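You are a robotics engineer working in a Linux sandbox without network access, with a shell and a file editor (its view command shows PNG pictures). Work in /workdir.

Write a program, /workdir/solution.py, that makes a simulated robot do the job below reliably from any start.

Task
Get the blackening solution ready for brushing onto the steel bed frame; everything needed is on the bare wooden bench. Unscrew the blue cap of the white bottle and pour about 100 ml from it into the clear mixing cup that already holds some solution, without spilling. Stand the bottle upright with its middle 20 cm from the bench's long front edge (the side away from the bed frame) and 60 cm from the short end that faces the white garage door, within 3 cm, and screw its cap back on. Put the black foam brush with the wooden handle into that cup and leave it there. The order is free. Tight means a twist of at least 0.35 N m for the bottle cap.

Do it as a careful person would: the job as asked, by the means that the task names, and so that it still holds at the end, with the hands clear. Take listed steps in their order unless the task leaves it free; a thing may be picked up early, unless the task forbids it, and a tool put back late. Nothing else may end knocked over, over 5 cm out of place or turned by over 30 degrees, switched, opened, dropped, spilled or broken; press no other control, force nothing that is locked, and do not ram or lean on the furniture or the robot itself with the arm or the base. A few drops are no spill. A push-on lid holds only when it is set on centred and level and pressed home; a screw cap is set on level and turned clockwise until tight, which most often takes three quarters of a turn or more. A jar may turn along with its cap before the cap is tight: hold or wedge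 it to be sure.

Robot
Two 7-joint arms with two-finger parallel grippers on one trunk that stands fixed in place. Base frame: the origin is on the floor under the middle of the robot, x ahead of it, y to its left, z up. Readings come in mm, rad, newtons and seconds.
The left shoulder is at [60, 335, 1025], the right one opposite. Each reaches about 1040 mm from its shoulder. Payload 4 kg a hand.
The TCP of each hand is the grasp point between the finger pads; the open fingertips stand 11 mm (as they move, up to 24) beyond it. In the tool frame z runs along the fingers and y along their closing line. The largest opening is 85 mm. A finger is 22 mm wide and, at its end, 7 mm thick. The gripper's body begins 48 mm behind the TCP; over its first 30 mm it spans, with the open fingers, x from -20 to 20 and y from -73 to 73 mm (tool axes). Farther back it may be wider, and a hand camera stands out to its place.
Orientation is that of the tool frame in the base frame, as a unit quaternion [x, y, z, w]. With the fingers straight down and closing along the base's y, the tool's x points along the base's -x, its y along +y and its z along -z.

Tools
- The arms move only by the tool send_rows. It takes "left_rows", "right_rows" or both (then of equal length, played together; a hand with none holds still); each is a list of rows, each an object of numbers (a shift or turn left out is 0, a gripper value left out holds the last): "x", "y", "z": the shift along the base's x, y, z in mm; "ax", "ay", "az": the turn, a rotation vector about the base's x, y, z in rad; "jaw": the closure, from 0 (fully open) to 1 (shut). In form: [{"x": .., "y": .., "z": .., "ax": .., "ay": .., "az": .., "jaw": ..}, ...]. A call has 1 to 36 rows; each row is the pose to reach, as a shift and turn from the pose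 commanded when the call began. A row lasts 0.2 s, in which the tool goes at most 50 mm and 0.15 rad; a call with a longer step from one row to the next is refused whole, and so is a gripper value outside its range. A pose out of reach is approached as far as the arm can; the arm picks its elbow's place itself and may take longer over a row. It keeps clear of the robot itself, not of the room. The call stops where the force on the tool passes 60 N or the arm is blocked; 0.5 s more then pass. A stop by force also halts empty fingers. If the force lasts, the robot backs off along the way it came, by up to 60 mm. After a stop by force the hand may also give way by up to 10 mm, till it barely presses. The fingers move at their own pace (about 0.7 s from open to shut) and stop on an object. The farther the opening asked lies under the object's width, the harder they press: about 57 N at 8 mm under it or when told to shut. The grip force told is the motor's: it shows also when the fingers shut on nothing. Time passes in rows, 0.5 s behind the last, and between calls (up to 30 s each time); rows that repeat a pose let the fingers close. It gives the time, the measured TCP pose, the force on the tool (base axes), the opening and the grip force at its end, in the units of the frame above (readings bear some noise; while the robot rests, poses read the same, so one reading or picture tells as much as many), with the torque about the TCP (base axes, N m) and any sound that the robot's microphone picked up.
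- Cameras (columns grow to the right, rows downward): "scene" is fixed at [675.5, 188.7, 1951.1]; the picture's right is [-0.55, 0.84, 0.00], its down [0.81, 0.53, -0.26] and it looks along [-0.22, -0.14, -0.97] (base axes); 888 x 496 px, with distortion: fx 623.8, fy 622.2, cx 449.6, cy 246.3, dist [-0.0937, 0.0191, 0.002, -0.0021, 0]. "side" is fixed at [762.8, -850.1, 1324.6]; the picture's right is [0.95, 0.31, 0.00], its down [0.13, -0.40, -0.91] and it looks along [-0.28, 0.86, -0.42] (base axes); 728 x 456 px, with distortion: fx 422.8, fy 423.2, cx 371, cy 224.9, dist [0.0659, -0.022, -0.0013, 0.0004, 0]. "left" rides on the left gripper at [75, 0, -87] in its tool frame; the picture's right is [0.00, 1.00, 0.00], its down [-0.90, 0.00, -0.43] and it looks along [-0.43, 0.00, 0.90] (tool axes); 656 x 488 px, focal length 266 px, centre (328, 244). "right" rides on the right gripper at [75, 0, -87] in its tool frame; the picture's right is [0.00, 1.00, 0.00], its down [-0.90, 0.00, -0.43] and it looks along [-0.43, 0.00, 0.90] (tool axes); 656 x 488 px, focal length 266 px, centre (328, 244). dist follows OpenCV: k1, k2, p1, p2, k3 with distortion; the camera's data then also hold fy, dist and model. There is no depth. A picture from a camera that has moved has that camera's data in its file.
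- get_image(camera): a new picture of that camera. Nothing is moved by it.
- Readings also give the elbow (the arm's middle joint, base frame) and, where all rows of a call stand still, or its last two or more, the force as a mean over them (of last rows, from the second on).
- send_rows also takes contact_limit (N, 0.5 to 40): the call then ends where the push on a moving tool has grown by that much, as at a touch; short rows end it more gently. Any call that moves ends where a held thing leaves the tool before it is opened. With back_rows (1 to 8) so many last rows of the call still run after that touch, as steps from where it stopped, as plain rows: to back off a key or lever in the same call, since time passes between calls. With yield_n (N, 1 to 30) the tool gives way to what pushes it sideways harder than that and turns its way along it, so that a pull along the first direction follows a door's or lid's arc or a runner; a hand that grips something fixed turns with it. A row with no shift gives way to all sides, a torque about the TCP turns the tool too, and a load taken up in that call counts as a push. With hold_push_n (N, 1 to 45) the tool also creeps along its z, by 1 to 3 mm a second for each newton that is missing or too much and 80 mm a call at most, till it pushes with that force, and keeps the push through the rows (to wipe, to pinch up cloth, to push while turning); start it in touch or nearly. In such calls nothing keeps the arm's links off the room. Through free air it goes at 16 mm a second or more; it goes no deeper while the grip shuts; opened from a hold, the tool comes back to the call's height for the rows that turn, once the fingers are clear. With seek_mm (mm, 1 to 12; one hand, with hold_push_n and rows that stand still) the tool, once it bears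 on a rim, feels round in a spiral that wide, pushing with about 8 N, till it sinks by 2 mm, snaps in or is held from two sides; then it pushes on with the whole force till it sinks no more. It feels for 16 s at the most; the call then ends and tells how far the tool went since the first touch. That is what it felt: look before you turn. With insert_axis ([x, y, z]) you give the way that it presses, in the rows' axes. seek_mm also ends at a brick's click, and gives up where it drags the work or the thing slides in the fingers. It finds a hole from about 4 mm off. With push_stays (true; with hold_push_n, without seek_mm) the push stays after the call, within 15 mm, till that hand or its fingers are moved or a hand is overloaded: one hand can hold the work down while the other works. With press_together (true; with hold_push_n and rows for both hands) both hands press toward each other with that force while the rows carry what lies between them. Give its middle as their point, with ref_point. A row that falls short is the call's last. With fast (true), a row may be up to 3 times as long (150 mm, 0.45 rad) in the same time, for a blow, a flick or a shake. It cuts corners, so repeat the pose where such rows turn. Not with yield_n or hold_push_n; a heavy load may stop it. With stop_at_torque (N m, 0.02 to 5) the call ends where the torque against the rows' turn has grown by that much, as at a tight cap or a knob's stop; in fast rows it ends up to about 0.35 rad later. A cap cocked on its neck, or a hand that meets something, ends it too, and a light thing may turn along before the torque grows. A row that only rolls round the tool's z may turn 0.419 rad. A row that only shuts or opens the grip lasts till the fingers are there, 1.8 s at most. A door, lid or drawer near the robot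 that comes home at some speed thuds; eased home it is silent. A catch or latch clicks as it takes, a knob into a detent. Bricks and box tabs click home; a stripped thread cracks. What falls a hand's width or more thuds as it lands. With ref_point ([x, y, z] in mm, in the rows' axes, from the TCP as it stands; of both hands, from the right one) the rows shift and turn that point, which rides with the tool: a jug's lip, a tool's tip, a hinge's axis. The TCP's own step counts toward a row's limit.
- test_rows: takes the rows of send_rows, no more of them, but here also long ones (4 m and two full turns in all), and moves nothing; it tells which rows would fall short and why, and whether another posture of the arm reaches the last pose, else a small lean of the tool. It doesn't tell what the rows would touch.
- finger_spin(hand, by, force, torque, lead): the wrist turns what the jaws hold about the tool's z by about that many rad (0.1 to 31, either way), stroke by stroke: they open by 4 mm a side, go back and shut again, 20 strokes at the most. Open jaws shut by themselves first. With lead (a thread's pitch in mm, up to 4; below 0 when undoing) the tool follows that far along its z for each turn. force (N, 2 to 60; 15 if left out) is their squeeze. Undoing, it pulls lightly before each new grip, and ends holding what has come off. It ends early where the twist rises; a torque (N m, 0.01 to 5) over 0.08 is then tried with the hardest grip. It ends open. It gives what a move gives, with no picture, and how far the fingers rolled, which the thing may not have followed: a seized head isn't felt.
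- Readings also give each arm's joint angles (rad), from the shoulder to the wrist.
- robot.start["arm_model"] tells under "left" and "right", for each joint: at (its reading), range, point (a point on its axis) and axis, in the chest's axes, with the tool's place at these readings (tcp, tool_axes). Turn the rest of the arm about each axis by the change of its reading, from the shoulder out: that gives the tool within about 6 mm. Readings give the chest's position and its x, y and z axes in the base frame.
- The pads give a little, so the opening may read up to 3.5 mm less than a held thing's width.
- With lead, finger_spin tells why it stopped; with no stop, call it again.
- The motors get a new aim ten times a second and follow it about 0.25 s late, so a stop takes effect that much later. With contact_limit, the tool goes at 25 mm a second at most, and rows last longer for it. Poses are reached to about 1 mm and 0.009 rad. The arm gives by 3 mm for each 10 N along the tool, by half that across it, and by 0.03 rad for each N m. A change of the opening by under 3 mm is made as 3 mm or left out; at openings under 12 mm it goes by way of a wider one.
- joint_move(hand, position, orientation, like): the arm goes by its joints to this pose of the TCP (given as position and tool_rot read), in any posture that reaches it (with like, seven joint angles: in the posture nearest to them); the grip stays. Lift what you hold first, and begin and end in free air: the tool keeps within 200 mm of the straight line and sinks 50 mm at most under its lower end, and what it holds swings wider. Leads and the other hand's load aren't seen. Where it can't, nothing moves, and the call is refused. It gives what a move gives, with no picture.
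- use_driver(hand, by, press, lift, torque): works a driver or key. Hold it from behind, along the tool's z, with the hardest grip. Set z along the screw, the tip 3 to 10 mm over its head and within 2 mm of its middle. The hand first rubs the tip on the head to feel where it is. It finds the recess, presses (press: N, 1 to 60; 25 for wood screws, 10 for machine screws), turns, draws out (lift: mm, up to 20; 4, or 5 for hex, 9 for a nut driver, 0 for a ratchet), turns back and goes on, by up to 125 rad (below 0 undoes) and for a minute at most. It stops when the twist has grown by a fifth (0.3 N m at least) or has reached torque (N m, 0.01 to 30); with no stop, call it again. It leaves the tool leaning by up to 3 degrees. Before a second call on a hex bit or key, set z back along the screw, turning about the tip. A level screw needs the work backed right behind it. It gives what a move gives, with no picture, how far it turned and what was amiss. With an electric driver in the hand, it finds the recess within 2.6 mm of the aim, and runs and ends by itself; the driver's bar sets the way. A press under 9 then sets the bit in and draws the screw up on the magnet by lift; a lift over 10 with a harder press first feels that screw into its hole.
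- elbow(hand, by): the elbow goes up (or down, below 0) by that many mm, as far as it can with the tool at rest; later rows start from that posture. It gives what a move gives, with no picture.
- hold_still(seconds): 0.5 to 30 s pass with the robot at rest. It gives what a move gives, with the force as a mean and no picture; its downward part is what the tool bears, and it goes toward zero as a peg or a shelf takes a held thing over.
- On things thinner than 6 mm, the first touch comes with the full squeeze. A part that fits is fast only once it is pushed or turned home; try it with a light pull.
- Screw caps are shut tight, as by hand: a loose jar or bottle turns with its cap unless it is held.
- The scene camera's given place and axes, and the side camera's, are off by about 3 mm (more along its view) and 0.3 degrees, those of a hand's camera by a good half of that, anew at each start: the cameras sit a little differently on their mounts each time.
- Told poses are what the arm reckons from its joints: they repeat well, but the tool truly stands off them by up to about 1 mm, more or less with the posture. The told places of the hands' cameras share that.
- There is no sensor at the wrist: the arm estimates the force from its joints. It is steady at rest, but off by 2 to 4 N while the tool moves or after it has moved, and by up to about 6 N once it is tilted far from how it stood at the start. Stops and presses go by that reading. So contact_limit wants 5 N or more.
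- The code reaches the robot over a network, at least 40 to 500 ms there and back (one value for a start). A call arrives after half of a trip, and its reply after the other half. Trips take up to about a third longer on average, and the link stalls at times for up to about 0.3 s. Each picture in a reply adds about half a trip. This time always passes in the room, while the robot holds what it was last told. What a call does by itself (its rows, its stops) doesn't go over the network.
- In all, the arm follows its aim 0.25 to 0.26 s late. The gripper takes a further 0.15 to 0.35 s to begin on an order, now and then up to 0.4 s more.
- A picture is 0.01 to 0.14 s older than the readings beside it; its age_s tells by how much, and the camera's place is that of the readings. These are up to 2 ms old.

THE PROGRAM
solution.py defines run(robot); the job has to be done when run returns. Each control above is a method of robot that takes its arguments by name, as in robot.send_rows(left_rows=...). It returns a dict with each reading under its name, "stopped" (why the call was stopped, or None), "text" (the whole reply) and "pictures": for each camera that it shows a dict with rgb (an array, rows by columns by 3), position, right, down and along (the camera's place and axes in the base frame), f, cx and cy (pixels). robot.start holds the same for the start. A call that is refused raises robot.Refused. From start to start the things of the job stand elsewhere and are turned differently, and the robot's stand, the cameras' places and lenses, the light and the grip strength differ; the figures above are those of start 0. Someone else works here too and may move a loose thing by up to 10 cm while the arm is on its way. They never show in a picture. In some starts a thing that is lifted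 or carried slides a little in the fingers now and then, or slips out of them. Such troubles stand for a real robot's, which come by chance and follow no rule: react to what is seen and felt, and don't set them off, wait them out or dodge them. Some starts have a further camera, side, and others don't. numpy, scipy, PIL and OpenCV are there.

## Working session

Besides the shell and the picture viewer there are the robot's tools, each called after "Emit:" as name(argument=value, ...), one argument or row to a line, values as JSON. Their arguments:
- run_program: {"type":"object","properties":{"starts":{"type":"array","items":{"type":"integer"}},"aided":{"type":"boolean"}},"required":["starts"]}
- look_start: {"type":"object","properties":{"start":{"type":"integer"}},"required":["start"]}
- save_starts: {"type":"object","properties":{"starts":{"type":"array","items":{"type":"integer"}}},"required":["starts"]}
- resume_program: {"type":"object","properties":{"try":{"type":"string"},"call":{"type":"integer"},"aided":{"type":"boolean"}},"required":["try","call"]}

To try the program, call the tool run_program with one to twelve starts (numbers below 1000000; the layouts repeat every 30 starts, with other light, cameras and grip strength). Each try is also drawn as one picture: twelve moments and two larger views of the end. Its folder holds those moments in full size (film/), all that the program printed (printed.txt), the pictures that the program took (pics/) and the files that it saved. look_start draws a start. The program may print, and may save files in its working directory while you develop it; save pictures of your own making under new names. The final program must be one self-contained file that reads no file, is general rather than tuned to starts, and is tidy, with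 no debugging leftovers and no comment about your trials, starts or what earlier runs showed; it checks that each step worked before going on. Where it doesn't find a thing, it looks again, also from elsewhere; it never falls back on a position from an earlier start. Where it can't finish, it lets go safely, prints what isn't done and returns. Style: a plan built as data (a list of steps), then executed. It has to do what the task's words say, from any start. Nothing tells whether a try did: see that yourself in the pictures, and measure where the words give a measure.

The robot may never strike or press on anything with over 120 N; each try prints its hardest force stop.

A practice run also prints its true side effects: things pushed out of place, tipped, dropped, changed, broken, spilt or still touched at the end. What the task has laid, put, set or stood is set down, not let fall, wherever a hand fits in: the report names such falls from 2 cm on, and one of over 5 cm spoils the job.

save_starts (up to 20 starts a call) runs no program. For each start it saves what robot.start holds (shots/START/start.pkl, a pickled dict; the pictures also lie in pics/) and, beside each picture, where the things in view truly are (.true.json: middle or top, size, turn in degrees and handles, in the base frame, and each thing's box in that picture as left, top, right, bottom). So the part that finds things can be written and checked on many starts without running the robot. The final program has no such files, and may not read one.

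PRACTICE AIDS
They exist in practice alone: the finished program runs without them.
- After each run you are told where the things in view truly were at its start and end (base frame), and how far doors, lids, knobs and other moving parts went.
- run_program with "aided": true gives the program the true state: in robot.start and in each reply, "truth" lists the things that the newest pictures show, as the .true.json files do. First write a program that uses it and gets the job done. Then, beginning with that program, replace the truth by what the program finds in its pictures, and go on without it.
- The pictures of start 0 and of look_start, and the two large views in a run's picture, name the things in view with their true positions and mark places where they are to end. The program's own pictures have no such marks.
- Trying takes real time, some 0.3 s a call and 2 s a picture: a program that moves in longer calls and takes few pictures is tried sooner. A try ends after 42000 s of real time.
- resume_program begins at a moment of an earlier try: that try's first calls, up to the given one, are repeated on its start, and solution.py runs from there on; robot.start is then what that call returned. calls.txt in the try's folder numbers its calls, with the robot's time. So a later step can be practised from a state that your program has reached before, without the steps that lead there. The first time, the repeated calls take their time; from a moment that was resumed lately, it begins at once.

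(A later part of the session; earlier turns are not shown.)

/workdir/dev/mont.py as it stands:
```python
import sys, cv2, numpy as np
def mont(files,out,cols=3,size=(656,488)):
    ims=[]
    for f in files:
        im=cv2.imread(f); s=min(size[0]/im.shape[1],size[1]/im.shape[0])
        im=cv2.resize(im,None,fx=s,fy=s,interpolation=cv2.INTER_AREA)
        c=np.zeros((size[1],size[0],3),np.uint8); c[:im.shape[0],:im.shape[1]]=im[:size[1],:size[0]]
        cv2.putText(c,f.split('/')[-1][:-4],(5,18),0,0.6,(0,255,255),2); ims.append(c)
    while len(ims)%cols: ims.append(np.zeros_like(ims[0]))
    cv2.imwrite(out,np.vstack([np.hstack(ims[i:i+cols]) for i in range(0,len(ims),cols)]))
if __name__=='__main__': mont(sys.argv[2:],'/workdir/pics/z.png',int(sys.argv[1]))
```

View /workdir/pics/z.png

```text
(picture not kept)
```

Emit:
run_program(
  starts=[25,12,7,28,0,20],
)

```text
start 25: the program ran to its end; ended at 123 s after 64 calls; force stops 0; side effects: blackener bottle tipped; picture: runs/014_start25/film.png
truly, at the start (base frame, mm): blackener bottle middle [688.0, -25.0, 884.0], turned 178.0 degrees; mixing cup middle [600.0, 321.0, 862.0], turned -172.0 degrees; bare bench top top [905.0, -165.0, 800.0], turned -90.0 degrees; foam brush middle [672.0, -290.0, 808.0], turned 82.0 degrees; bottle cap middle [688.0, -25.0, 963.0], turned 178.0 degrees
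truly, at the end (base frame, mm): blackener bottle middle [686.0, 95.0, 835.0], turned -178.0 degrees; mixing cup middle [643.0, 298.0, 862.0], turned -169.0 degrees; bare bench top top [905.0, -165.0, 800.0], turned -90.0 degrees; foam brush middle [577.0, 334.0, 880.0], turned 175.0 degrees
Trying to dip the brush: the brush has met something over the cup.

start 12: the program ran to its end; ended at 314 s after 188 calls; force stops 0; side effects: none; picture: runs/014_start12/film.png
truly, at the start (base frame, mm): blackener bottle middle [757.0, 12.0, 884.0], turned 86.0 degrees; mixing cup middle [695.0, 415.0, 862.0], turned -42.0 degrees; bare bench top top [955.0, -115.0, 800.0], turned -90.0 degrees; foam brush middle [683.0, -314.0, 808.0], turned 177.0 degrees; bottle cap middle [757.0, 12.0, 963.0], turned 86.0 degrees
truly, at the end (base frame, mm): blackener bottle middle [757.0, 12.0, 884.0], turned 86.0 degrees; mixing cup middle [695.0, 415.0, 862.0], turned -42.0 degrees; bare bench top top [955.0, -115.0, 800.0], turned -90.0 degrees; foam brush middle [675.0, 418.0, 889.0], turned -9.0 degrees

start 7: the program ran to its end; ended at 240 s after 137 calls; force stops 0; side effects: none; picture: runs/014_start7/film.png
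truly, at the start (base frame, mm): blackener bottle middle [585.0, -82.0, 884.0], turned 21.0 degrees; mixing cup middle [554.0, 115.0, 862.0], turned -10.0 degrees; bare bench top top [905.0, -115.0, 800.0], turned -90.0 degrees; foam brush middle [692.0, -272.0, 808.0], turned -133.0 degrees; bottle cap middle [585.0, -82.0, 963.0], turned 21.0 degrees
truly, at the end (base frame, mm): blackener bottle middle [585.0, -82.0, 884.0], turned 21.0 degrees; mixing cup middle [554.0, 115.0, 862.0], turned -10.0 degrees; bare bench top top [905.0, -115.0, 800.0], turned -90.0 degrees; foam brush middle [537.0, 122.0, 890.0], turned -25.0 degrees

start 28: the program ran to its end; ended at 153 s after 84 calls; force stops 0; side effects: none; picture: runs/014_start28/film.png
truly, at the start (base frame, mm): blackener bottle middle [683.0, 19.0, 884.0], turned 22.0 degrees; mixing cup middle [747.0, 160.0, 862.0], turned 93.0 degrees; bare bench top top [955.0, -65.0, 800.0], turned -90.0 degrees; foam brush middle [757.0, -254.0, 808.0], turned -115.0 degrees; bottle cap middle [683.0, 19.0, 963.0], turned 22.0 degrees
truly, at the end (base frame, mm): blackener bottle middle [683.0, 19.0, 884.0], turned 22.0 degrees; mixing cup middle [747.0, 160.0, 862.0], turned 93.0 degrees; bare bench top top [955.0, -65.0, 800.0], turned -90.0 degrees; foam brush middle [726.0, 157.0, 889.0], turned -3.0 degrees
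Trying to take the brush: the brush is not under the hand.
Trying to take the brush: the brush is not under the hand.
Trying to take the brush: the right hand did not get there (stopped in row 5 (right hand): the held thing left the tool; the commanded pose is now the measured one).

start 0: the program ran to its end; ended at 251 s after 116 calls; force stops 0; side effects: none; picture: runs/014_start0/film.png
truly, at the start (base frame, mm): blackener bottle middle [602.0, -19.0, 884.0], turned -2.0 degrees; mixing cup middle [563.0, 337.0, 862.0], turned -122.0 degrees; bare bench top top [855.0, -115.0, 800.0], turned -90.0 degrees; foam brush middle [607.0, -312.0, 808.0], turned -143.0 degrees; bottle cap middle [602.0, -19.0, 963.0], turned -2.0 degrees
truly, at the end (base frame, mm): blackener bottle middle [602.0, -19.0, 884.0], turned -2.0 degrees; mixing cup middle [563.0, 337.0, 862.0], turned -122.0 degrees; bare bench top top [855.0, -115.0, 800.0], turned -90.0 degrees; foam brush middle [583.0, 333.0, 889.0], turned 169.0 degrees
truly, parts that move: degreaser spray trigger turns from 0 (shut) to 20 (open) degrees: -0 at the start, -0 to -0 on the way, -0 at the end
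Trying to take the brush: the right hand did not get there (stopped in row 11 (right hand): the held thing left the tool; the commanded pose is now the measured one).

start 20: the program ran to its end; ended at 349 s after 173 calls; force stops 0; side effects: none; picture: runs/014_start20/film.png
truly, at the start (base frame, mm): blackener bottle middle [601.0, 88.0, 884.0], turned -129.0 degrees; mixing cup middle [560.0, 345.0, 862.0], turned 72.0 degrees; bare bench top top [905.0, -65.0, 800.0], turned -90.0 degrees; foam brush middle [608.0, -209.0, 808.0], turned -42.0 degrees; bottle cap middle [601.0, 88.0, 963.0], turned -129.0 degrees
truly, at the end (base frame, mm): blackener bottle middle [601.0, 88.0, 884.0], turned -129.0 degrees; mixing cup middle [560.0, 345.0, 862.0], turned 72.0 degrees; bare bench top top [905.0, -65.0, 800.0], turned -90.0 degrees; foam brush middle [544.0, 335.0, 890.0], turned 37.0 degrees
Trying to dip the brush: the left arm was stopped on its way (stopped (left hand): the held thing left the tool; the commanded pose is now the measured one).
Trying to dip the brush: there is no way to take the brush.
```

```bash
cd /workdir; for s in 25 20; do echo "=== $s"; cut -c1-170 runs/014_start$s/notes.txt | tail -n +5 | awk '!/X move/ || /LOST/ || NR%6==0'; done
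```

```text
=== 25
t 0 ===== take the brush
right travel [ 365.03 -545.01 1154.7 ] cost 0.27 0.0 0.0 1 [-0.61  0.14 -0.    1.36 -0.    1.64  2.39]
left travel [ 365.17  544.99 1154.7 ] cost 0.26 0.0 0.0 1 [-0.61  0.14  0.    1.36 -0.    1.64  2.39]
t 10 brush far [ 670.27 -292.16    1.44] 0.87
brush plan 0.93 3 right [-0.    0.   18.35] [1. 0. 0.] [ -7.78 -10.57  -2.09] [0.37 0.   0.93]
right travel [ 670.37 -292.08  926.35] cost 0.28 0.0 0.0 1 [ 0.06  0.82 -0.    1.   -0.    1.32  1.38]
brush near [ 671.77 -292.61    1.42] 0.74
handle [0.63 0.31 0.75] [ 671.33 -289.04    1.43] 0.3810004242842104
brush width 10.1 [ 672.4 -292.3  827. ]
left travel [ 539.49 -209.43  876.52] cost 1.19 0.0 180.0 1 [ 0.97  0.53  0.    1.79 -0.71 -0.46  0.54]
taken over 10.1 10.1 [-2.9 -3.1 -1. ] [ 0.4  1.2 -0.2]
right travel [ 365.03 -545.01 1154.7 ] cost 0.25 0.0 0.0 1 [-0.61  0.14 -0.    1.36  0.    1.64 -0.5 ]
left travel [ 642.59 -302.56  983.5 ] cost 2.39 50.0 0.0 2 [0.83 1.25 0.   0.   0.   1.51 3.14]
joint_move refused [ 0.81  0.81 -0.05  0.91  0.11  0.97  1.19] [0.83 1.25 0.   0.   0.   1.51 3.14]
posture off [ 0.82  1.25 -0.36  0.03  0.36  1.49  3.08] [0.83 1.25 0.   0.   0.   1.51 3.14]
swing stopped None [ 611.4 -268.9  969.2] [ 642.59 -302.56  983.5 ]
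X LOST in travel the left arm was stopped on its way (out of reach)
t 67 ===== take the brush
left travel [ 642.59 -302.56  983.5 ] cost 1.79 0.0 0.0 1 [0.83 1.25 0.   0.   0.   1.51 3.14]
joint_move refused [ 0.82  1.25 -0.36  0.03  0.36  1.49  3.08] [0.83 1.25 0.   0.   0.   1.51 3.14]
posture off [ 0.8   1.28 -1.75  0.12  1.75  1.5   3.06] [0.83 1.25 0.   0.   0.   1.51 3.14]
swing stopped None [ 610.5 -269.1  968.7] [ 642.59 -302.56  983.5 ]
X LOST in travel the left arm was stopped on its way (out of reach)
t 76 ===== dip the brush
t 76 cup far [599.29 321.96] 0.66
dip left 0.6442072000073709 2.722713633111154 0.0
left travel [ 599.09  322.3  1102.5 ] cost 2.72 0.0 0.0 1 [-0.09  0.3   0.    1.4  -0.2   1.12 -2.57]
joint_move refused [ 0.8   1.28 -1.75  0.12  1.75  1.5   3.06] [ 0.35  0.79 -0.87  0.76  0.77  1.31  0.24]
posture off [ 0.33  1.11 -1.94  0.74  1.8   1.73  0.11] [ 0.35  0.79 -0.87  0.76  0.77  1.31  0.24]
t 96 bottle far [688.64 114.85] 0.21
t 96 cup far [599.53 322.47] 0.70
bare at cup 0.00
left stopped: stopped in row 10 (left hand): the force on the tool changed by as much as was asked; the commanded pose now lies on the row's line, as far along as the too
TROUBLE the brush has met something over the cup
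t 99 ===== dip the brush
t 99 cup far [599.96 320.82] 0.59
dip left 0.6442072000073709 2.722713633111154 0.0
left travel [ 599.09  322.3  1102.5 ] cost 0.50 110.0 50.0 1 [-0.09  0.29  0.    1.24 -0.19  1.27 -2.61]
t 104 bottle far [690.02 107.44] 0.21
t 104 cup far [599.29 322.45] 0.70
bare at cup 0.00
t 109 bottle far [791.19  48.61] 0.17
t 109 cup far [607.85 317.96] 0.66
bare at cup 0.00
dipped False [-0.49 -0.    0.5 ] 10.1
left travel [ 365.17  544.99 1154.7 ] cost 0.23 50.0 0.0 1 [-0.61  0.14  0.    1.36  0.    1.64 -2.39]
t 123 bottle far [791.16  48.61] 0.18
t 123 cup far [641.85 300.13] 0.68
MOVED cup [599.09 322.3 ] [641.85 300.13]
dipped score -0.00
t 123 brush far [ 896.83 -244.01    2.04] 0.45
t 123 END
=== 20
t 0 ===== take the brush
right travel [ 364.93 -544.81 1154.8 ] cost 0.31 0.0 0.0 1 [-0.61  0.14 -0.    1.36 -0.    1.64  2.39]
left travel [ 365.07  545.19 1154.8 ] cost 0.26 0.0 0.0 1 [-0.61  0.14  0.    1.36 -0.    1.64  2.39]
t 14 brush far [ 606.29 -207.35    5.54] 0.81
brush plan 0.74 2 right [-0.    0.   18.35] [1. 0. 0.] [55.89  8.52  0.  ] [0.37 0.   0.93]
right travel [ 606.93 -207.79  926.35] cost 0.48 0.0 0.0 1 [ 0.22  0.69 -0.    1.25  0.    1.2  -0.96]
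brush near [ 601.53 -206.4     5.55] 0.66
handle [0.67 0.3  0.15] [ 609.5  -212.36    5.54] 0.3392828999606904
brush width 10.0 [ 602.4 -206.   826.9]
left travel [548.11 -94.91 875.66] cost 0.96 0.0 260.0 1 [ 0.7   0.25  0.    1.94  0.16 -0.25 -0.14]
taken over 10.0 10.0 [2.8 4.8 0.1] [-1.2  1.2  0.2]
right travel [ 364.93 -544.81 1154.8 ] cost 0.28 0.0 0.0 1 [-0.61  0.14 -0.    1.36  0.    1.64 -0.96]
left travel [ 642.82 -199.26  983.5 ] cost 0.85 180.0 50.0 1 [0.74 1.1  0.   0.14 0.   1.52 3.14]
joint_move refused [ 0.71  0.86 -0.03  0.97  0.07  0.53  1.51] [0.74 1.1  0.   0.14 0.   1.52 3.14]
posture off [ 0.67  1.14 -1.14  0.18  1.11  1.53  3.05] [0.74 1.1  0.   0.14 0.   1.52 3.14]
left stopped: stopped in row 6 (left hand): the held thing left the tool; the commanded pose is now the measured one [ 611.7 -204.7 1014.5] [0.9 5.  1.3]
X move 2 t 88.6 [ 611.7 -204.7 1014.5] 0.0 52.4 LOST
t 92 ===== take the brush
left travel [ 365.07  545.19 1154.8 ] cost 0.90 0.0 0.0 1 [-0.61  0.14  0.    1.36 -0.    1.64  2.39]
t 101 brush far [ 504.87 -141.58    5.79] 1.01
brush plan 1.13 14 right [ 1.99  0.   20.19] [ 0.97  0.   -0.22] [157.95 -57.69  -0.35] [0.62 0.   0.79]
right travel [ 526.39 -153.25  925.62] cost 0.28 0.0 0.0 1 [ 0.27  0.67 -0.    1.33 -0.16  1.32 -0.71]
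brush near [ 511.06 -147.39    5.79] 0.53
handle [ 0.78 -0.27  0.71] [ 512.23 -149.23    5.76] 0.40659503179238127
brush width 10.0 [ 513.7 -148.7  829. ]
left travel [569.91 -93.63 901.34] cost 0.84 0.0 110.0 1 [ 0.6   0.45  0.    1.82  1.48 -0.19 -1.33]
taken over 9.5 10.0 [2.4 4.8 1.2] [0.8 0.8 0.2]
right travel [ 364.93 -544.81 1154.8 ] cost 0.28 0.0 0.0 1 [-0.61  0.14 -0.    1.36  0.    1.64 -0.92]
left travel [ 642.82 -199.26  983.5 ] cost 1.11 50.0 110.0 1 [ 0.74  0.74  0.    0.83 -0.    0.91  3.14]
joint_move refused [ 0.76  0.79  0.2   1.66  0.92 -0.35 -0.86] [0.75 0.76 0.1  1.25 0.46 0.28 1.14]
posture off [ 0.48  0.81 -0.45  1.24  1.25  0.49  0.63] [0.75 0.76 0.1  1.25 0.46 0.28 1.14]
posture off [ 0.65  0.75 -0.23  0.82  0.21  0.93  3.05] [ 0.74  0.74  0.    0.83 -0.    0.91  3.14]
X move 1 t 165.9 [ 613.5 -158.8 1014.7] 9.5 64.8 
left stopped: stopped in row 8 (left hand): the held thing left the tool; the commanded pose is now the measured one [ 623.  -229.  1013.7] [2.3 4.5 0.5]
X move 4 t 174.8 [ 623.  -229.  1013.7] 0.0 47.5 LOST
t 178 ===== dip the brush
t 178 cup far [558.46 349.27] 0.69
left travel [ 365.07  545.19 1154.8 ] cost 0.49 0.0 0.0 1 [-0.61  0.14  0.    1.36 -0.    1.64  2.39]
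t 182 brush far [ 523.29 -136.95    5.6 ] 0.97
brush plan 1.07 12 right [-0.    0.   18.35] [1. 0. 0.] [139.53 -62.32   0.  ] [0.37 0.   0.93]
right travel [ 523.29 -136.95  926.35] cost 0.29 0.0 0.0 1 [ 0.39  0.56 -0.    1.49  0.    1.09 -1.08]
brush near [ 519.29 -136.35    5.6 ] 1.07
handle [ 0.51 -0.05 -0.15] [ 518.85 -136.1     5.6 ] 0.6788754746573477
brush width 10.0 [ 519.9 -136.4  826.5]
left travel [ 542.64 -101.68  876.24] cost 0.99 50.0 180.0 1 [ 0.76  0.39  0.    2.06 -0.15 -0.51  0.11]
taken over 10.0 9.5 [ 1.6  5.7 -1.5] [ 0.5 -1.3  0.5]
right travel [ 364.93 -544.81 1154.8 ] cost 0.28 0.0 0.0 1 [-0.61  0.14 -0.    1.36  0.    1.64 -0.89]
dip left 0.6393889108987163 3.5604716740684323 0.0
left travel [ 558.5   349.31 1102.5 ] cost 1.01 180.0 50.0 1 [0.07 0.19 0.   1.38 0.19 1.24 2.62]
posture off [ 0.52  0.56 -0.13  1.66  0.11 -0.07  0.26] [ 0.4   0.4  -0.    1.58  0.04  0.39  1.35]
swing stopped stopped (left hand): the held thing left the tool; the commanded pose is now the measured one [ 646.3 -104.5 1027.8] [ 673.4    68.93 1061.51]
TROUBLE the left arm was stopped on its way (stopped (left hand): the held thing left the tool; the commanded pose is now the measured one)
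t 233 ===== dip the brush
t 233 cup far [558.7  349.27] 0.69
left travel [ 365.07  545.19 1154.8 ] cost 0.48 0.0 0.0 1 [-0.61  0.14  0.    1.36 -0.    1.64  0.26]
t 240 brush far [808.11 -23.64   3.88] 0.89
TROUBLE there is no way to take the brush
t 240 ===== dip the brush
left travel [ 510.07  330.19 1134.8 ] cost 0.16 0.0 0.0 1 [-0.    0.03  0.    1.63  0.    1.06 -0.  ]
left travel [ 365.07  545.19 1154.8 ] cost 0.15 0.0 0.0 1 [-0.61  0.14  0.    1.36  0.    1.64 -0.01]
left travel [ 510.07   33.02 1134.8 ] cost 0.34 0.0 0.0 1 [ 0.74  0.3   0.    1.3   0.3   1.24 -0.8 ]
left travel [ 365.07  545.19 1154.8 ] cost 0.34 0.0 0.0 1 [-0.61  0.14  0.    1.36  0.    1.64 -0.82]
right travel [ 509.93 -329.81 1134.8 ] cost 0.18 0.0 0.0 1 [ 0.    0.03 -0.    1.63 -0.    1.06  0.  ]
posture off [-0.21  0.04 -0.21  1.62  0.01  1.07 -0.01] [ 0.    0.03 -0.    1.63 -0.    1.06  0.  ]
right travel [ 364.93 -544.81 1154.8 ] cost 0.15 0.0 0.0 1 [-0.61  0.14 -0.    1.36  0.    1.64 -0.01]
right travel [ 509.93  -32.98 1134.8 ] cost 0.34 0.0 0.0 1 [ 0.74  0.3  -0.    1.3   0.29  1.24 -0.8 ]
right travel [ 364.93 -544.81 1154.8 ] cost 0.34 0.0 0.0 1 [-0.61  0.14 -0.    1.36  0.    1.64 -0.82]
t 276 cup far [558.46 349.27] 0.70
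t 276 brush far [808.09 -23.67   3.88] 0.90
brush plan 2.32 20 right [ 5.69  0.   19.61] [ 0.77  0.   -0.64] [-145.29 -175.63    0.7 ] [0.72 0.   0.69]
right travel [756.34 -70.71 904.21] cost 0.53 0.0 0.0 1 [ 0.22  0.8  -0.    1.36 -0.78  0.47 -2.01]
brush near [815.11 -18.84   3.88] 0.59
handle [-0.58 -0.15  0.39] [823.47 -11.23   3.86] 0.4004400399521158
brush width 10.0 [810.3 -22.8 828.5]
left travel [681.05 -69.46 911.25] cost 0.64 0.0 110.0 1 [ 0.28  1.04  0.    0.52 -0.76  1.48  1.46]
taken over 9.5 10.0 [ 1.7  1.7 -0.8] [-1.   1.1  0.6]
right travel [ 364.93 -544.81 1154.8 ] cost 0.24 0.0 0.0 1 [-0.61  0.14 -0.    1.36  0.    1.64 -1.27]
dip left 0.4998767486018571 3.7699111843077517 0.0
left travel [ 558.5   349.31 1102.5 ] cost 0.98 110.0 50.0 2 [0.34 0.08 0.   1.74 0.8  0.97 1.82]
t 329 bottle far [599.8   89.91] 0.79
t 329 cup far [558.46 349.27] 0.66
bare at cup 0.00
t 334 bottle far [599.8   89.91] 0.79
t 334 cup far [558.73 348.85] 0.70
bare at cup 0.00
left stopped: stopped in row 19 (left hand): the force on the tool changed by as much as was asked; the commanded pose now lies on the row's line, as far along as the too
dipped True [0.4  0.49 5.  ] 11.5
left travel [ 365.07  545.19 1154.8 ] cost 0.28 50.0 0.0 1 [-0.61  0.14  0.    1.36 -0.    1.64  1.24]
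t 349 bottle far [599.8   89.91] 0.79
t 349 cup far [558.7  349.51] 0.68
dipped score 0.06
t 349 brush far [ 925.53 -240.74    3.01] 0.30
t 349 END
```

```bash
cd /workdir && for s in 12 7 28 0; do echo "=== $s"; cut -c1-150 runs/014_start$s/notes.txt | tail -n +5 | grep -v "far\|365\.\|364\.\|bare at" | awk '{ if ($0 ~ /X move/) { last=$0; n++ } else { if (n) print n" moves, last: "last; n=0; print } }'; done
```

```text
=== 12
t 0 ===== take the brush
brush plan 0.95 2 right [ 4.02  0.   20.63] [-0.89 -0.    0.45] [-7.07  7.6   1.75] [0.62 0.   0.79]
right travel [ 633.03 -313.28  917.74] cost 0.40 0.0 0.0 1 [ 0.05  0.48 -0.    1.8   0.11  0.4  -0.19]
brush near [ 678.24 -314.06    3.09] 0.80
handle [-1.13  0.14  0.17] [ 675.16 -315.98    3.11] 0.37004842443625907
brush width 10.1 [ 673.  -313.7  829. ]
left travel [ 657.7  -168.42  901.93] cost 0.56 0.0 110.0 1 [ 0.43  0.87  0.    1.   -0.96  0.95  1.47]
taken over 9.5 10.1 [-2.6  0.2 -0.6] [1.8 0.9 0.4]
left travel [ 695.34 -307.86  983.5 ] cost 1.35 50.0 0.0 2 [0.79 1.29 0.   0.   0.   1.19 3.14]
joint_move refused [ 0.5   1.13 -0.07  0.85 -0.95  0.8   1.49] [ 0.59  0.92 -0.07  0.6   0.03  1.25  2.13]
posture off [ 0.67  0.92  0.24  0.61 -0.25  1.26  2.22] [ 0.59  0.92 -0.07  0.6   0.03  1.25  2.13]
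joint_move refused [ 0.67  0.92  0.24  0.61 -0.25  1.26  2.22] [0.79 1.29 0.   0.   0.   1.19 3.14]
posture off [ 0.79  1.32 -1.73  0.06  1.76  1.17  3.08] [0.79 1.29 0.   0.   0.   1.19 3.14]
21 moves, last: X move 20 t 113.9 [ 687.6 -308.2 1003. ] 9.5 50.5 
left stopped: stopped in row 6 (left hand): the held thing left the tool; the commanded pose is now the measured one [ 663.4 -266.6 1011.6] [-0.9 -0.2
1 moves, last: X move 21 t 115.9 [ 663.4 -266.6 1011.6] 0.0 39.8 LOST
t 118 ===== take the brush
brush plan 0.89 1 right [-0.    0.   18.35] [1. 0. 0.] [-28.97 -23.12   0.  ] [0.37 0.   0.93]
right travel [ 704.68 -119.69  926.35] cost 0.54 0.0 0.0 1 [ 0.32  1.04 -0.    0.53  0.    1.57 -1.5 ]
brush near [ 703.48 -114.29    5.09] 0.68
handle [-0.28 -0.21 -0.25] [ 706.17 -121.46    5.08] 0.3813094791049613
brush width 10.1 [ 703.3 -114.4  826.6]
left travel [617.29  -0.27 878.45] cost 0.93 0.0 180.0 1 [ 0.14  0.55  0.    1.75  1.54 -0.93 -0.94]
taken over 10.1 10.1 [-3.7 -1.2 -1. ] [2.2 0.  0.1]
left travel [ 695.72 -142.86  983.5 ] cost 1.60 110.0 50.0 2 [0.64 1.16 0.   0.   0.   1.6  3.14]
joint_move refused [ 0.24  0.83 -0.1   1.63  1.31 -0.79 -0.7 ] [1.07 0.86 0.02 1.21 1.02 0.11 1.54]
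posture off [ 1.31  0.9   0.53  1.22  1.82 -0.19  0.45] [1.07 0.86 0.02 1.21 1.02 0.11 1.54]
joint_move refused [ 1.31  0.9   0.53  1.22  1.82 -0.19  0.45] [0.64 1.16 0.   0.   0.   1.6  3.14]
posture off [ 0.63  1.18 -1.71  0.08  1.71  1.58  3.07] [0.64 1.16 0.   0.   0.   1.6  3.14]
31 moves, last: X move 30 t 274.2 [ 696.3 -141.4  985.3] 10.1 50.7 
t 274 ===== dip the brush
dip left 0.646781373828057 2.9321531433504737 0.0
left travel [ 690.06  414.95 1102.5 ] cost 1.76 0.0 50.0 2 [-0.21  0.55  0.    0.85 -0.15  1.39 -2.72]
left stopped: stopped in row 19 (left hand): the force on the tool changed by as much as was asked; the commanded pose now lies on the row's line, as 
dipped True [-0.16 -0.05  6.4 ] 10.1
dipped score 0.05
t 314 END
=== 7
t 0 ===== take the brush
brush plan 0.83 1 right [ 1.99  0.   20.19] [ 0.97  0.   -0.22] [14.03 73.52  0.7 ] [0.62 0.   0.79]
right travel [ 675.51 -281.29  925.62] cost 0.58 0.0 0.0 1 [-0.    0.71 -0.    1.23 -0.19  1.04 -2.25]
brush near [ 694.04 -268.77    3.97] 0.48
handle [-0.39 -0.67  0.11] [ 686.04 -275.69    3.94] 0.2726856113023644
brush width 10.0 [ 692.3 -270.9  828.7]
left travel [715.87 -48.89 900.78] cost 0.54 0.0 110.0 1 [ 0.2   1.09  0.    0.55 -0.91  1.43  1.54]
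taken over 9.7 10.0 [-1.2  3.2  0.6] [-0.1 -0.6 -0.2]
left travel [ 646.44 -190.06  983.5 ] cost 0.76 180.0 50.0 1 [0.73 0.74 0.   1.01 0.   0.72 3.14]
joint_move refused [ 0.3   1.17 -0.02  0.35 -0.86  1.42  1.37] [0.73 0.74 0.   1.01 0.   0.72 3.14]
20 moves, last: X move 19 t 112.3 [ 626.3 -219.6 1012.5] 4.3 54.1 
t 115 ===== take the brush
brush plan 3.58 23 left [-66.02   0.    20.63] [0.89 0.   0.45] [ 123.41 -107.08    0.35] None
left travel [456.92 -67.27 917.74] cost 0.64 0.0 110.0 1 [ 0.82  0.32  0.    1.65  0.09  0.71 -0.19]
brush near [ 543.19 -148.41    5.59] 1.01
handle [-0.68  0.52  0.47] [ 541.63 -147.05    5.59] 0.5292198218034928
brush width 10.0 [ 491.8 -105.4  829. ]
left stopped: stopped in row 12 (left hand): the force on the tool changed by as much as was asked; the commanded pose now lies on the row's line, as 
brush plan 0.66 1 right [-0.    0.   18.35] [1. 0. 0.] [0. 0. 0.] [0.37 0.   0.93]
right travel [ 666.44 -245.05  926.35] cost 0.31 0.0 0.0 1 [ 0.14  0.82 -0.    1.    0.    1.33 -0.48]
brush near [ 663.84 -246.69    5.94] 0.73
handle [-0.04 -0.11  0.85] [ 663.84 -246.86    5.94] 0.35343785378263487
brush width 10.0 [ 664.4 -246.8  827.7]
left travel [ 520.27 -193.69  877.16] cost 0.91 0.0 110.0 2 [ 1.16  0.7   0.    1.76 -1.21 -0.81  0.69]
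taken over 10.0 10.0 [-2.1  2.2 -0.1] [ 0.1  0.1 -0.4]
left travel [ 646.44 -245.06  983.5 ] cost 1.66 50.0 0.0 2 [0.78 1.24 0.   0.   0.   1.52 3.14]
joint_move refused [ 1.05  0.98  0.05  1.53 -1.04 -0.73  0.56] [ 0.66  1.11  0.11  0.4  -0.45  0.86  2.24]
posture off [ 0.6   1.13 -0.26  0.38 -0.05  0.85  2.14] [ 0.66  1.11  0.11  0.4  -0.45  0.86  2.24]
joint_move refused [ 0.6   1.13 -0.26  0.38 -0.05  0.85  2.14] [0.78 1.24 0.   0.   0.   1.52 3.14]
posture off [ 0.74  1.26 -1.63  0.11  1.62  1.5   3.06] [0.78 1.24 0.   0.   0.   1.52 3.14]
left short [ 637.6 -237.7  977.5] [ 646.44 -245.06  983.5 ] [ 0.74  1.26 -1.63  0.11  1.62  1.5   3.06] 64.5
right_grasp_force: 0.0
right_joint angles: [-0.559, 0.141, 0.073, 1.356, -0.009, 1.646, -0.454]
left joints allow a turn about the tool's z of: [0.0, -6.109]
chest position: [-0.1, -0.0, 1024.7]
chest axes: [[1.0, 0.0, 0.0], [0.0, 1.0, 0.0], [0.0, 0.0, 1.0]]
X LOST in travel the left hand did not get there (out of reach)
t 214 ===== dip the brush
dip left 0.6428064292406644 3.141592653589793 0.0
left travel [ 555.19  122.   1102.5 ] cost 1.69 0.0 0.0 2 [0.5  0.29 0.   1.4  0.2  1.12 2.58]
dipped False [0.51 0.5  0.9 ] 10.5
dipped score 0.23
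t 240 END
=== 28
t 0 ===== take the brush
brush plan 0.86 2 right [ 1.99  0.   20.19] [ 0.97  0.   -0.22] [-83.98 -56.1    0.7 ] [0.62 0.   0.79]
right travel [ 750.07 -279.27  925.62] cost 0.58 0.0 0.0 1 [-0.02  0.97 -0.    0.71 -0.21  1.37 -1.97]
brush near [ 753.78 -259.03    4.27] 0.47
TROUBLE the brush is not under the hand
t 27 ===== take the brush
brush plan 0.86 2 right [ 1.99  0.   20.19] [ 0.97  0.   -0.22] [-83.98 -56.1    0.7 ] [0.62 0.   0.79]
right travel [ 750.07 -279.27  925.62] cost 0.29 0.0 0.0 1 [-0.02  0.97 -0.    0.71 -0.21  1.37 -1.97]
brush near [ 754.65 -256.51    4.27] 0.46
TROUBLE the brush is not under the hand
t 38 ===== take the brush
brush plan 0.86 2 right [ 1.99  0.   20.19] [ 0.97  0.   -0.22] [-83.98 -56.1    0.7 ] [0.62 0.   0.79]
right travel [ 750.07 -279.27  925.62] cost 0.29 0.0 0.0 1 [-0.02  0.97 -0.    0.71 -0.21  1.37 -1.97]
brush near [ 754.22 -258.03    4.27] 0.53
handle [-0.06 -0.77  0.21] [ 750.37 -265.84    4.26] 0.29034359988699787
brush width 9.9 [ 753.3 -260.6  828.8]
right stopped: stopped in row 5 (right hand): the held thing left the tool; the commanded pose is now the measured one [ 732.2 -278.   859.9] [ 0.8  0
right short [ 732.2 -278.   859.9] [ 677.31 -315.3   860.19] [-0.04  1.01 -0.05  0.83 -0.19  1.26 -1.72]  [417.0, -349.9, 1246.9]
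right joints allow a turn about the tool's z of: [1.571, -5.236]
chest position: [-0.0, 0.1, 1024.9]
chest axes: [[1.0, -0.0001, 0.0], [0.0001, 1.0, 0.0], [0.0, 0.0, 1.0]]
stopped in row 5 (right hand): the held thing left the tool; the commanded pose is now the measured one
TROUBLE the right hand did not get there (stopped in row 5 (right hand): the held thing left the tool; the commanded pose is now the measured one)
t 61 ===== take the brush
brush plan 0.89 1 right [ 1.99  0.   20.19] [ 0.97  0.   -0.22] [ -85.48 -117.05    0.7 ] [0.62 0.   0.79]
right travel [ 753.2  -274.1   925.62] cost 0.29 0.0 0.0 1 [-0.01  1.   -0.    0.65 -0.21  1.41 -1.91]
brush near [ 756.98 -250.96    4.35] 0.49
handle [-0.18 -0.78  0.11] [ 753.46 -260.12    4.35] 0.30189290214752434
brush width 9.9 [ 756.3 -253.6  828.5]
left travel [ 632.89 -234.22  901.37] cost 0.61 0.0 110.0 1 [ 0.59  0.81  0.    1.13 -0.95  0.64  1.29]
taken over 9.9 9.9 [ 0.3 -5.   3.9] [ 0.2  0.2 -0.5]
left travel [ 696.71 -368.42  983.5 ] cost 1.91 0.0 0.0 2 [0.83 1.31 0.   0.   0.   1.17 3.14]
joint_move refused [ 0.62  1.18 -0.1   0.91 -1.02  0.47  1.42] [ 0.72  1.14  0.06  0.4  -0.2   0.9   2.62]
joint_move refused [ 0.73  1.13  0.1   0.42 -0.24  0.89  2.63] [0.83 1.31 0.   0.   0.   1.17 3.14]
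swing stopped None [ 674.2 -329.9  973.5] [ 696.71 -368.42  983.5 ]
X LOST in travel the left arm was stopped on its way (out of reach)
t 112 ===== take the brush
left travel [ 696.71 -368.42  983.5 ] cost 1.56 0.0 0.0 1 [0.83 1.31 0.   0.   0.   1.17 3.14]
joint_move refused [ 0.81  1.29  0.12  0.03 -0.14  1.15  3.05] [0.83 1.31 0.   0.   0.   1.17 3.14]
posture off [ 0.82  1.33 -1.64  0.07  1.66  1.16  3.08] [0.83 1.31 0.   0.   0.   1.17 3.14]
swing stopped None [ 664.8 -337.   971.4] [ 696.71 -368.42  983.5 ]
X LOST in travel the left arm was stopped on its way (out of reach)
t 121 ===== dip the brush
dip left 0.5055465860326664 3.141592653589793 0.0
left travel [ 750.62  154.59 1102.5 ] cost 2.06 0.0 0.0 1 [0.34 0.54 0.   1.15 0.28 0.83 2.68]
joint_move refused [ 0.82  1.33 -1.64  0.07  1.66  1.16  3.08] [ 0.58  0.94 -0.82  0.61  0.97  0.99  2.88]
posture off [ 0.52  1.11 -1.58  0.59  1.71  1.24  2.81] [ 0.58  0.94 -0.82  0.61  0.97  0.99  2.88]
dipped False [-0.02 -1.19 -0.7 ] 9.7
dipped score 0.17
t 152 END
=== 0
t 0 ===== take the brush
brush plan 0.82 2 right [ 1.99  0.   20.19] [ 0.97  0.   -0.22] [5.09 3.81 2.09] [0.62 0.   0.79]
right travel [ 588.97 -325.11  925.62] cost 0.55 0.0 0.0 1 [-0.08  0.51 -0.    1.61 -0.2   0.86 -2.3 ]
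brush near [ 598.31 -314.81    3.8 ] 0.50
handle [-0.64 -0.37 -0.09] [ 602.68 -314.37    3.82] 0.30256862030879395
brush width 10.0 [ 596.3 -316.5  828.3]
right stopped: stopped in row 11 (right hand): the held thing left the tool; the commanded pose is now the measured one [ 611.1 -310.7  860.5] [ 0.1  
right short [ 611.1 -310.7  860.5] [ 615.48 -307.38  860.19] [-0.24  0.8  -0.28  1.34 -0.03  1.06 -1.39] _elbow: [349.0, -407.1, 1320.8]
right joints allow a turn about the tool's z of: [2.269, -5.236]
chest position: [0.2, 0.1, 1024.7]
chest axes: [[1.0, 0.0, 0.0], [0.0, 1.0, 0.0], [0.0, 0.0, 1.0]]
stopped in row 11 (right hand): the held thing left the tool; the commanded pose is now the measured one
TROUBLE the right hand did not get there (stopped in row 11 (right hand): the held thing left the tool; the commanded pose is now the measured one)
t 44 ===== take the brush
brush plan 0.65 1 right [ 1.99  0.   20.19] [ 0.97  0.   -0.22] [  1.3  -13.62   0.7 ] [0.62 0.   0.79]
right travel [ 610.33 -317.38  925.62] cost 0.21 0.0 0.0 1 [-0.1   0.67 -0.    1.32 -0.25  1.17 -1.45]
brush near [ 608.15 -301.78    4.64] 0.57
handle [ 0.8  -0.04  0.41] [ 607.55 -307.74    4.63] 0.30265488753553077
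brush width 10.0 [ 608.8 -303.9  828.9]
left travel [ 531.51 -191.99  901.27] cost 0.70 0.0 50.0 2 [ 0.78  0.62  0.    1.75  0.85 -0.19 -0.73]
taken over 10.0 10.0 [ 2.2 -1.7  1.5] [-0.1  0.  -1.2]
left travel [ 593.64 -306.58  983.5 ] cost 0.83 50.0 50.0 1 [0.87 0.89 0.   0.73 0.   0.86 3.14]
posture off [ 0.61  0.89 -0.32  1.4   0.92  0.07 -0.56] [ 0.82  0.87 -0.02  1.11  0.38  0.36  1.25]
swing stopped stopped (left hand): the held thing left the tool; the commanded pose is now the measured one [ 588.  -257.2  895.2] [ 646.95 -264.63  9
X LOST in travel the left arm was stopped on its way (stopped (left hand): the held thing left the tool; the commanded pose is now the measured one)
t 98 ===== take the brush
brush plan 0.72 3 right [ 1.99  0.   20.19] [ 0.97  0.   -0.22] [ 34.9  -99.32   0.  ] [0.62 0.   0.79]
right travel [ 593.52 -281.75  925.62] cost 0.22 0.0 0.0 1 [-0.01  0.73 -0.    1.2  -0.18  1.36 -0.85]
brush near [ 580.07 -269.48    5.39] 0.59
handle [-0.02  0.03  0.51] [ 586.71 -278.37    5.36] 0.3352356348712382
brush width 10.0 [ 581.5 -271.2  829. ]
left travel [ 527.71 -249.73  900.64] cost 0.58 0.0 0.0 2 [ 0.88  0.77  0.    1.65  0.17 -0.2  -0.15]
taken over 10.0 10.0 [ 2.1 -1.7  1.3] [ 0.5  0.3 -1.5]
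left travel [ 593.58 -361.58  983.5 ] cost 1.08 50.0 50.0 1 [ 0.91  1.1   0.    0.28 -0.    1.1   3.14]
joint_move refused [ 0.9   1.01 -0.    0.81  0.06  0.54  1.52] [ 0.91  1.1   0.    0.28 -0.    1.1   3.14]
left stopped: stopped in row 9 (left hand): the held thing left the tool; the commanded pose is now the measured one [ 608.7 -363.1  996.9] [ 1.4 -1.6
posture off [ 0.86  1.07 -0.2   0.51  0.24  0.86  2.36] [ 0.91  1.1   0.    0.28 -0.    1.1   3.14]
swing stopped stopped in row 9 (left hand): the held thing left the tool; the commanded pose is now the measured one [ 608.7 -363.1  996.9] [ 593.58 -
X LOST in travel the left arm was stopped on its way (stopped in row 9 (left hand): the held thing left the tool; the commanded pose is now the measur
t 159 ===== dip the brush
brush plan 1.18 13 right [ 1.99  0.   20.19] [ 0.97  0.   -0.22] [107.53  95.28  -1.05] [0.62 0.   0.79]
right travel [ 490.53 -456.18  925.62] cost 0.19 0.0 0.0 1 [-0.24  0.6  -0.    1.46  0.06  1.31  0.25]
brush near [ 461.85 -456.8     0.02] 0.87
handle [ 1.26 -0.15  0.21] [ 452.37 -456.99    0.02] 0.6576884929349289
brush width 10.0 [ 464.8 -457.1  828.6]
left travel [ 499.79 -241.29  901.13] cost 0.66 0.0 0.0 2 [ 0.86  0.74  0.    1.73  0.49 -0.26 -0.37]
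taken over 9.5 10.0 [ 0.9 -2.1 -0.3] [ 0.5  0.8 -2.6]
dip left 0.494186798854858 3.351032163829113 0.0
left travel [ 564.75  338.86 1102.5 ] cost 1.01 50.0 50.0 2 [0.1  0.02 0.   1.71 0.26 0.79 2.71]
left stopped: stopped in row 19 (left hand): the force on the tool changed by as much as was asked; the commanded pose now lies on the row's line, as 
dipped True [-0.65 -0.46  5.  ] 9.5
dipped score 0.00
t 251 END
```

View /workdir/runs/014_start25/film.png

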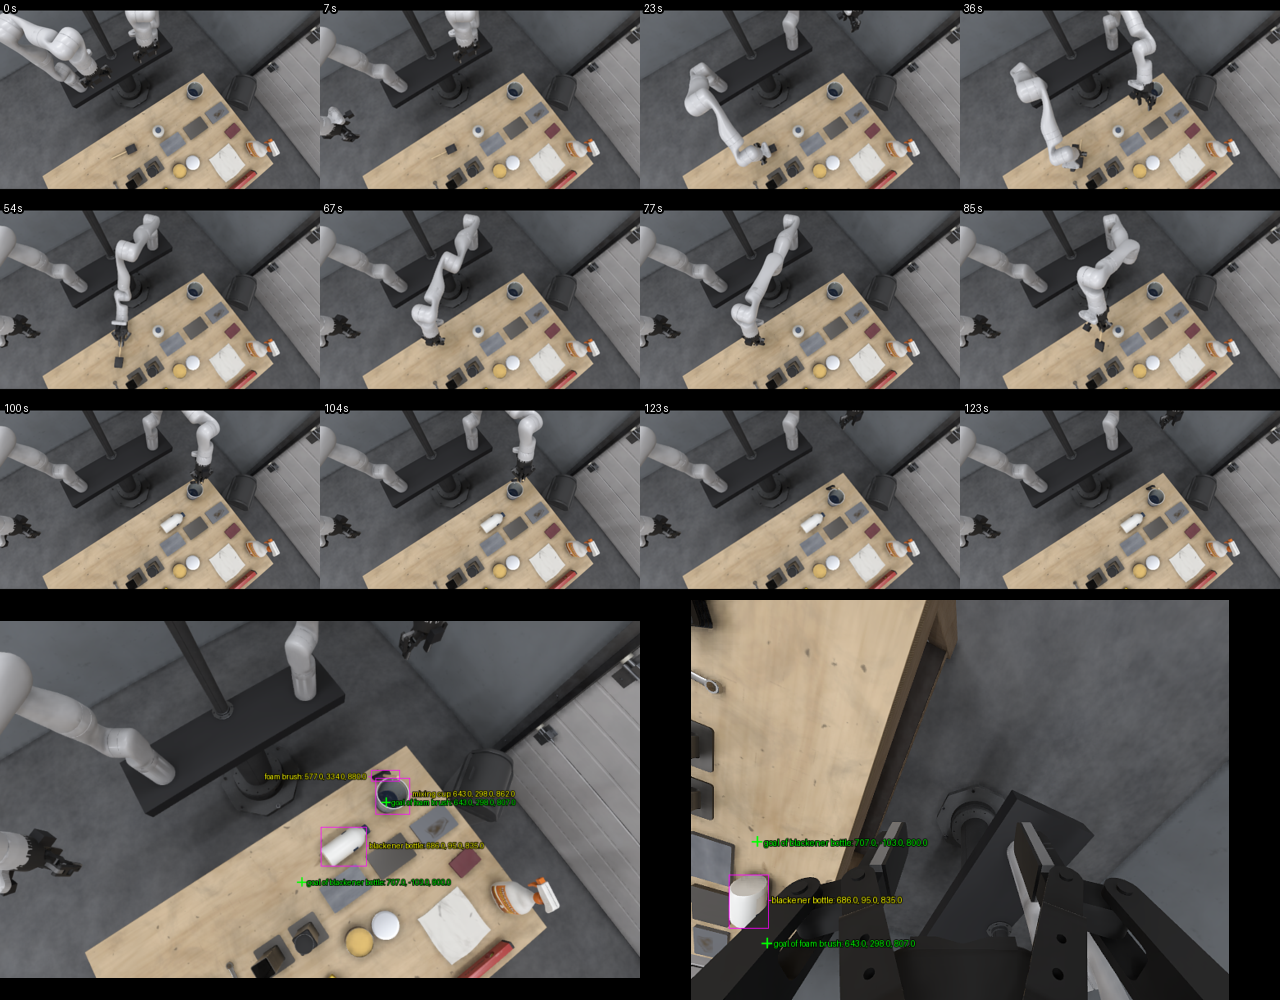

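```bash
cd /workdir
ls runs/014_start25/pics/*_left.png | tail -9 | xargs python3 dev/mont.py 3
```

```text
(no output)
```

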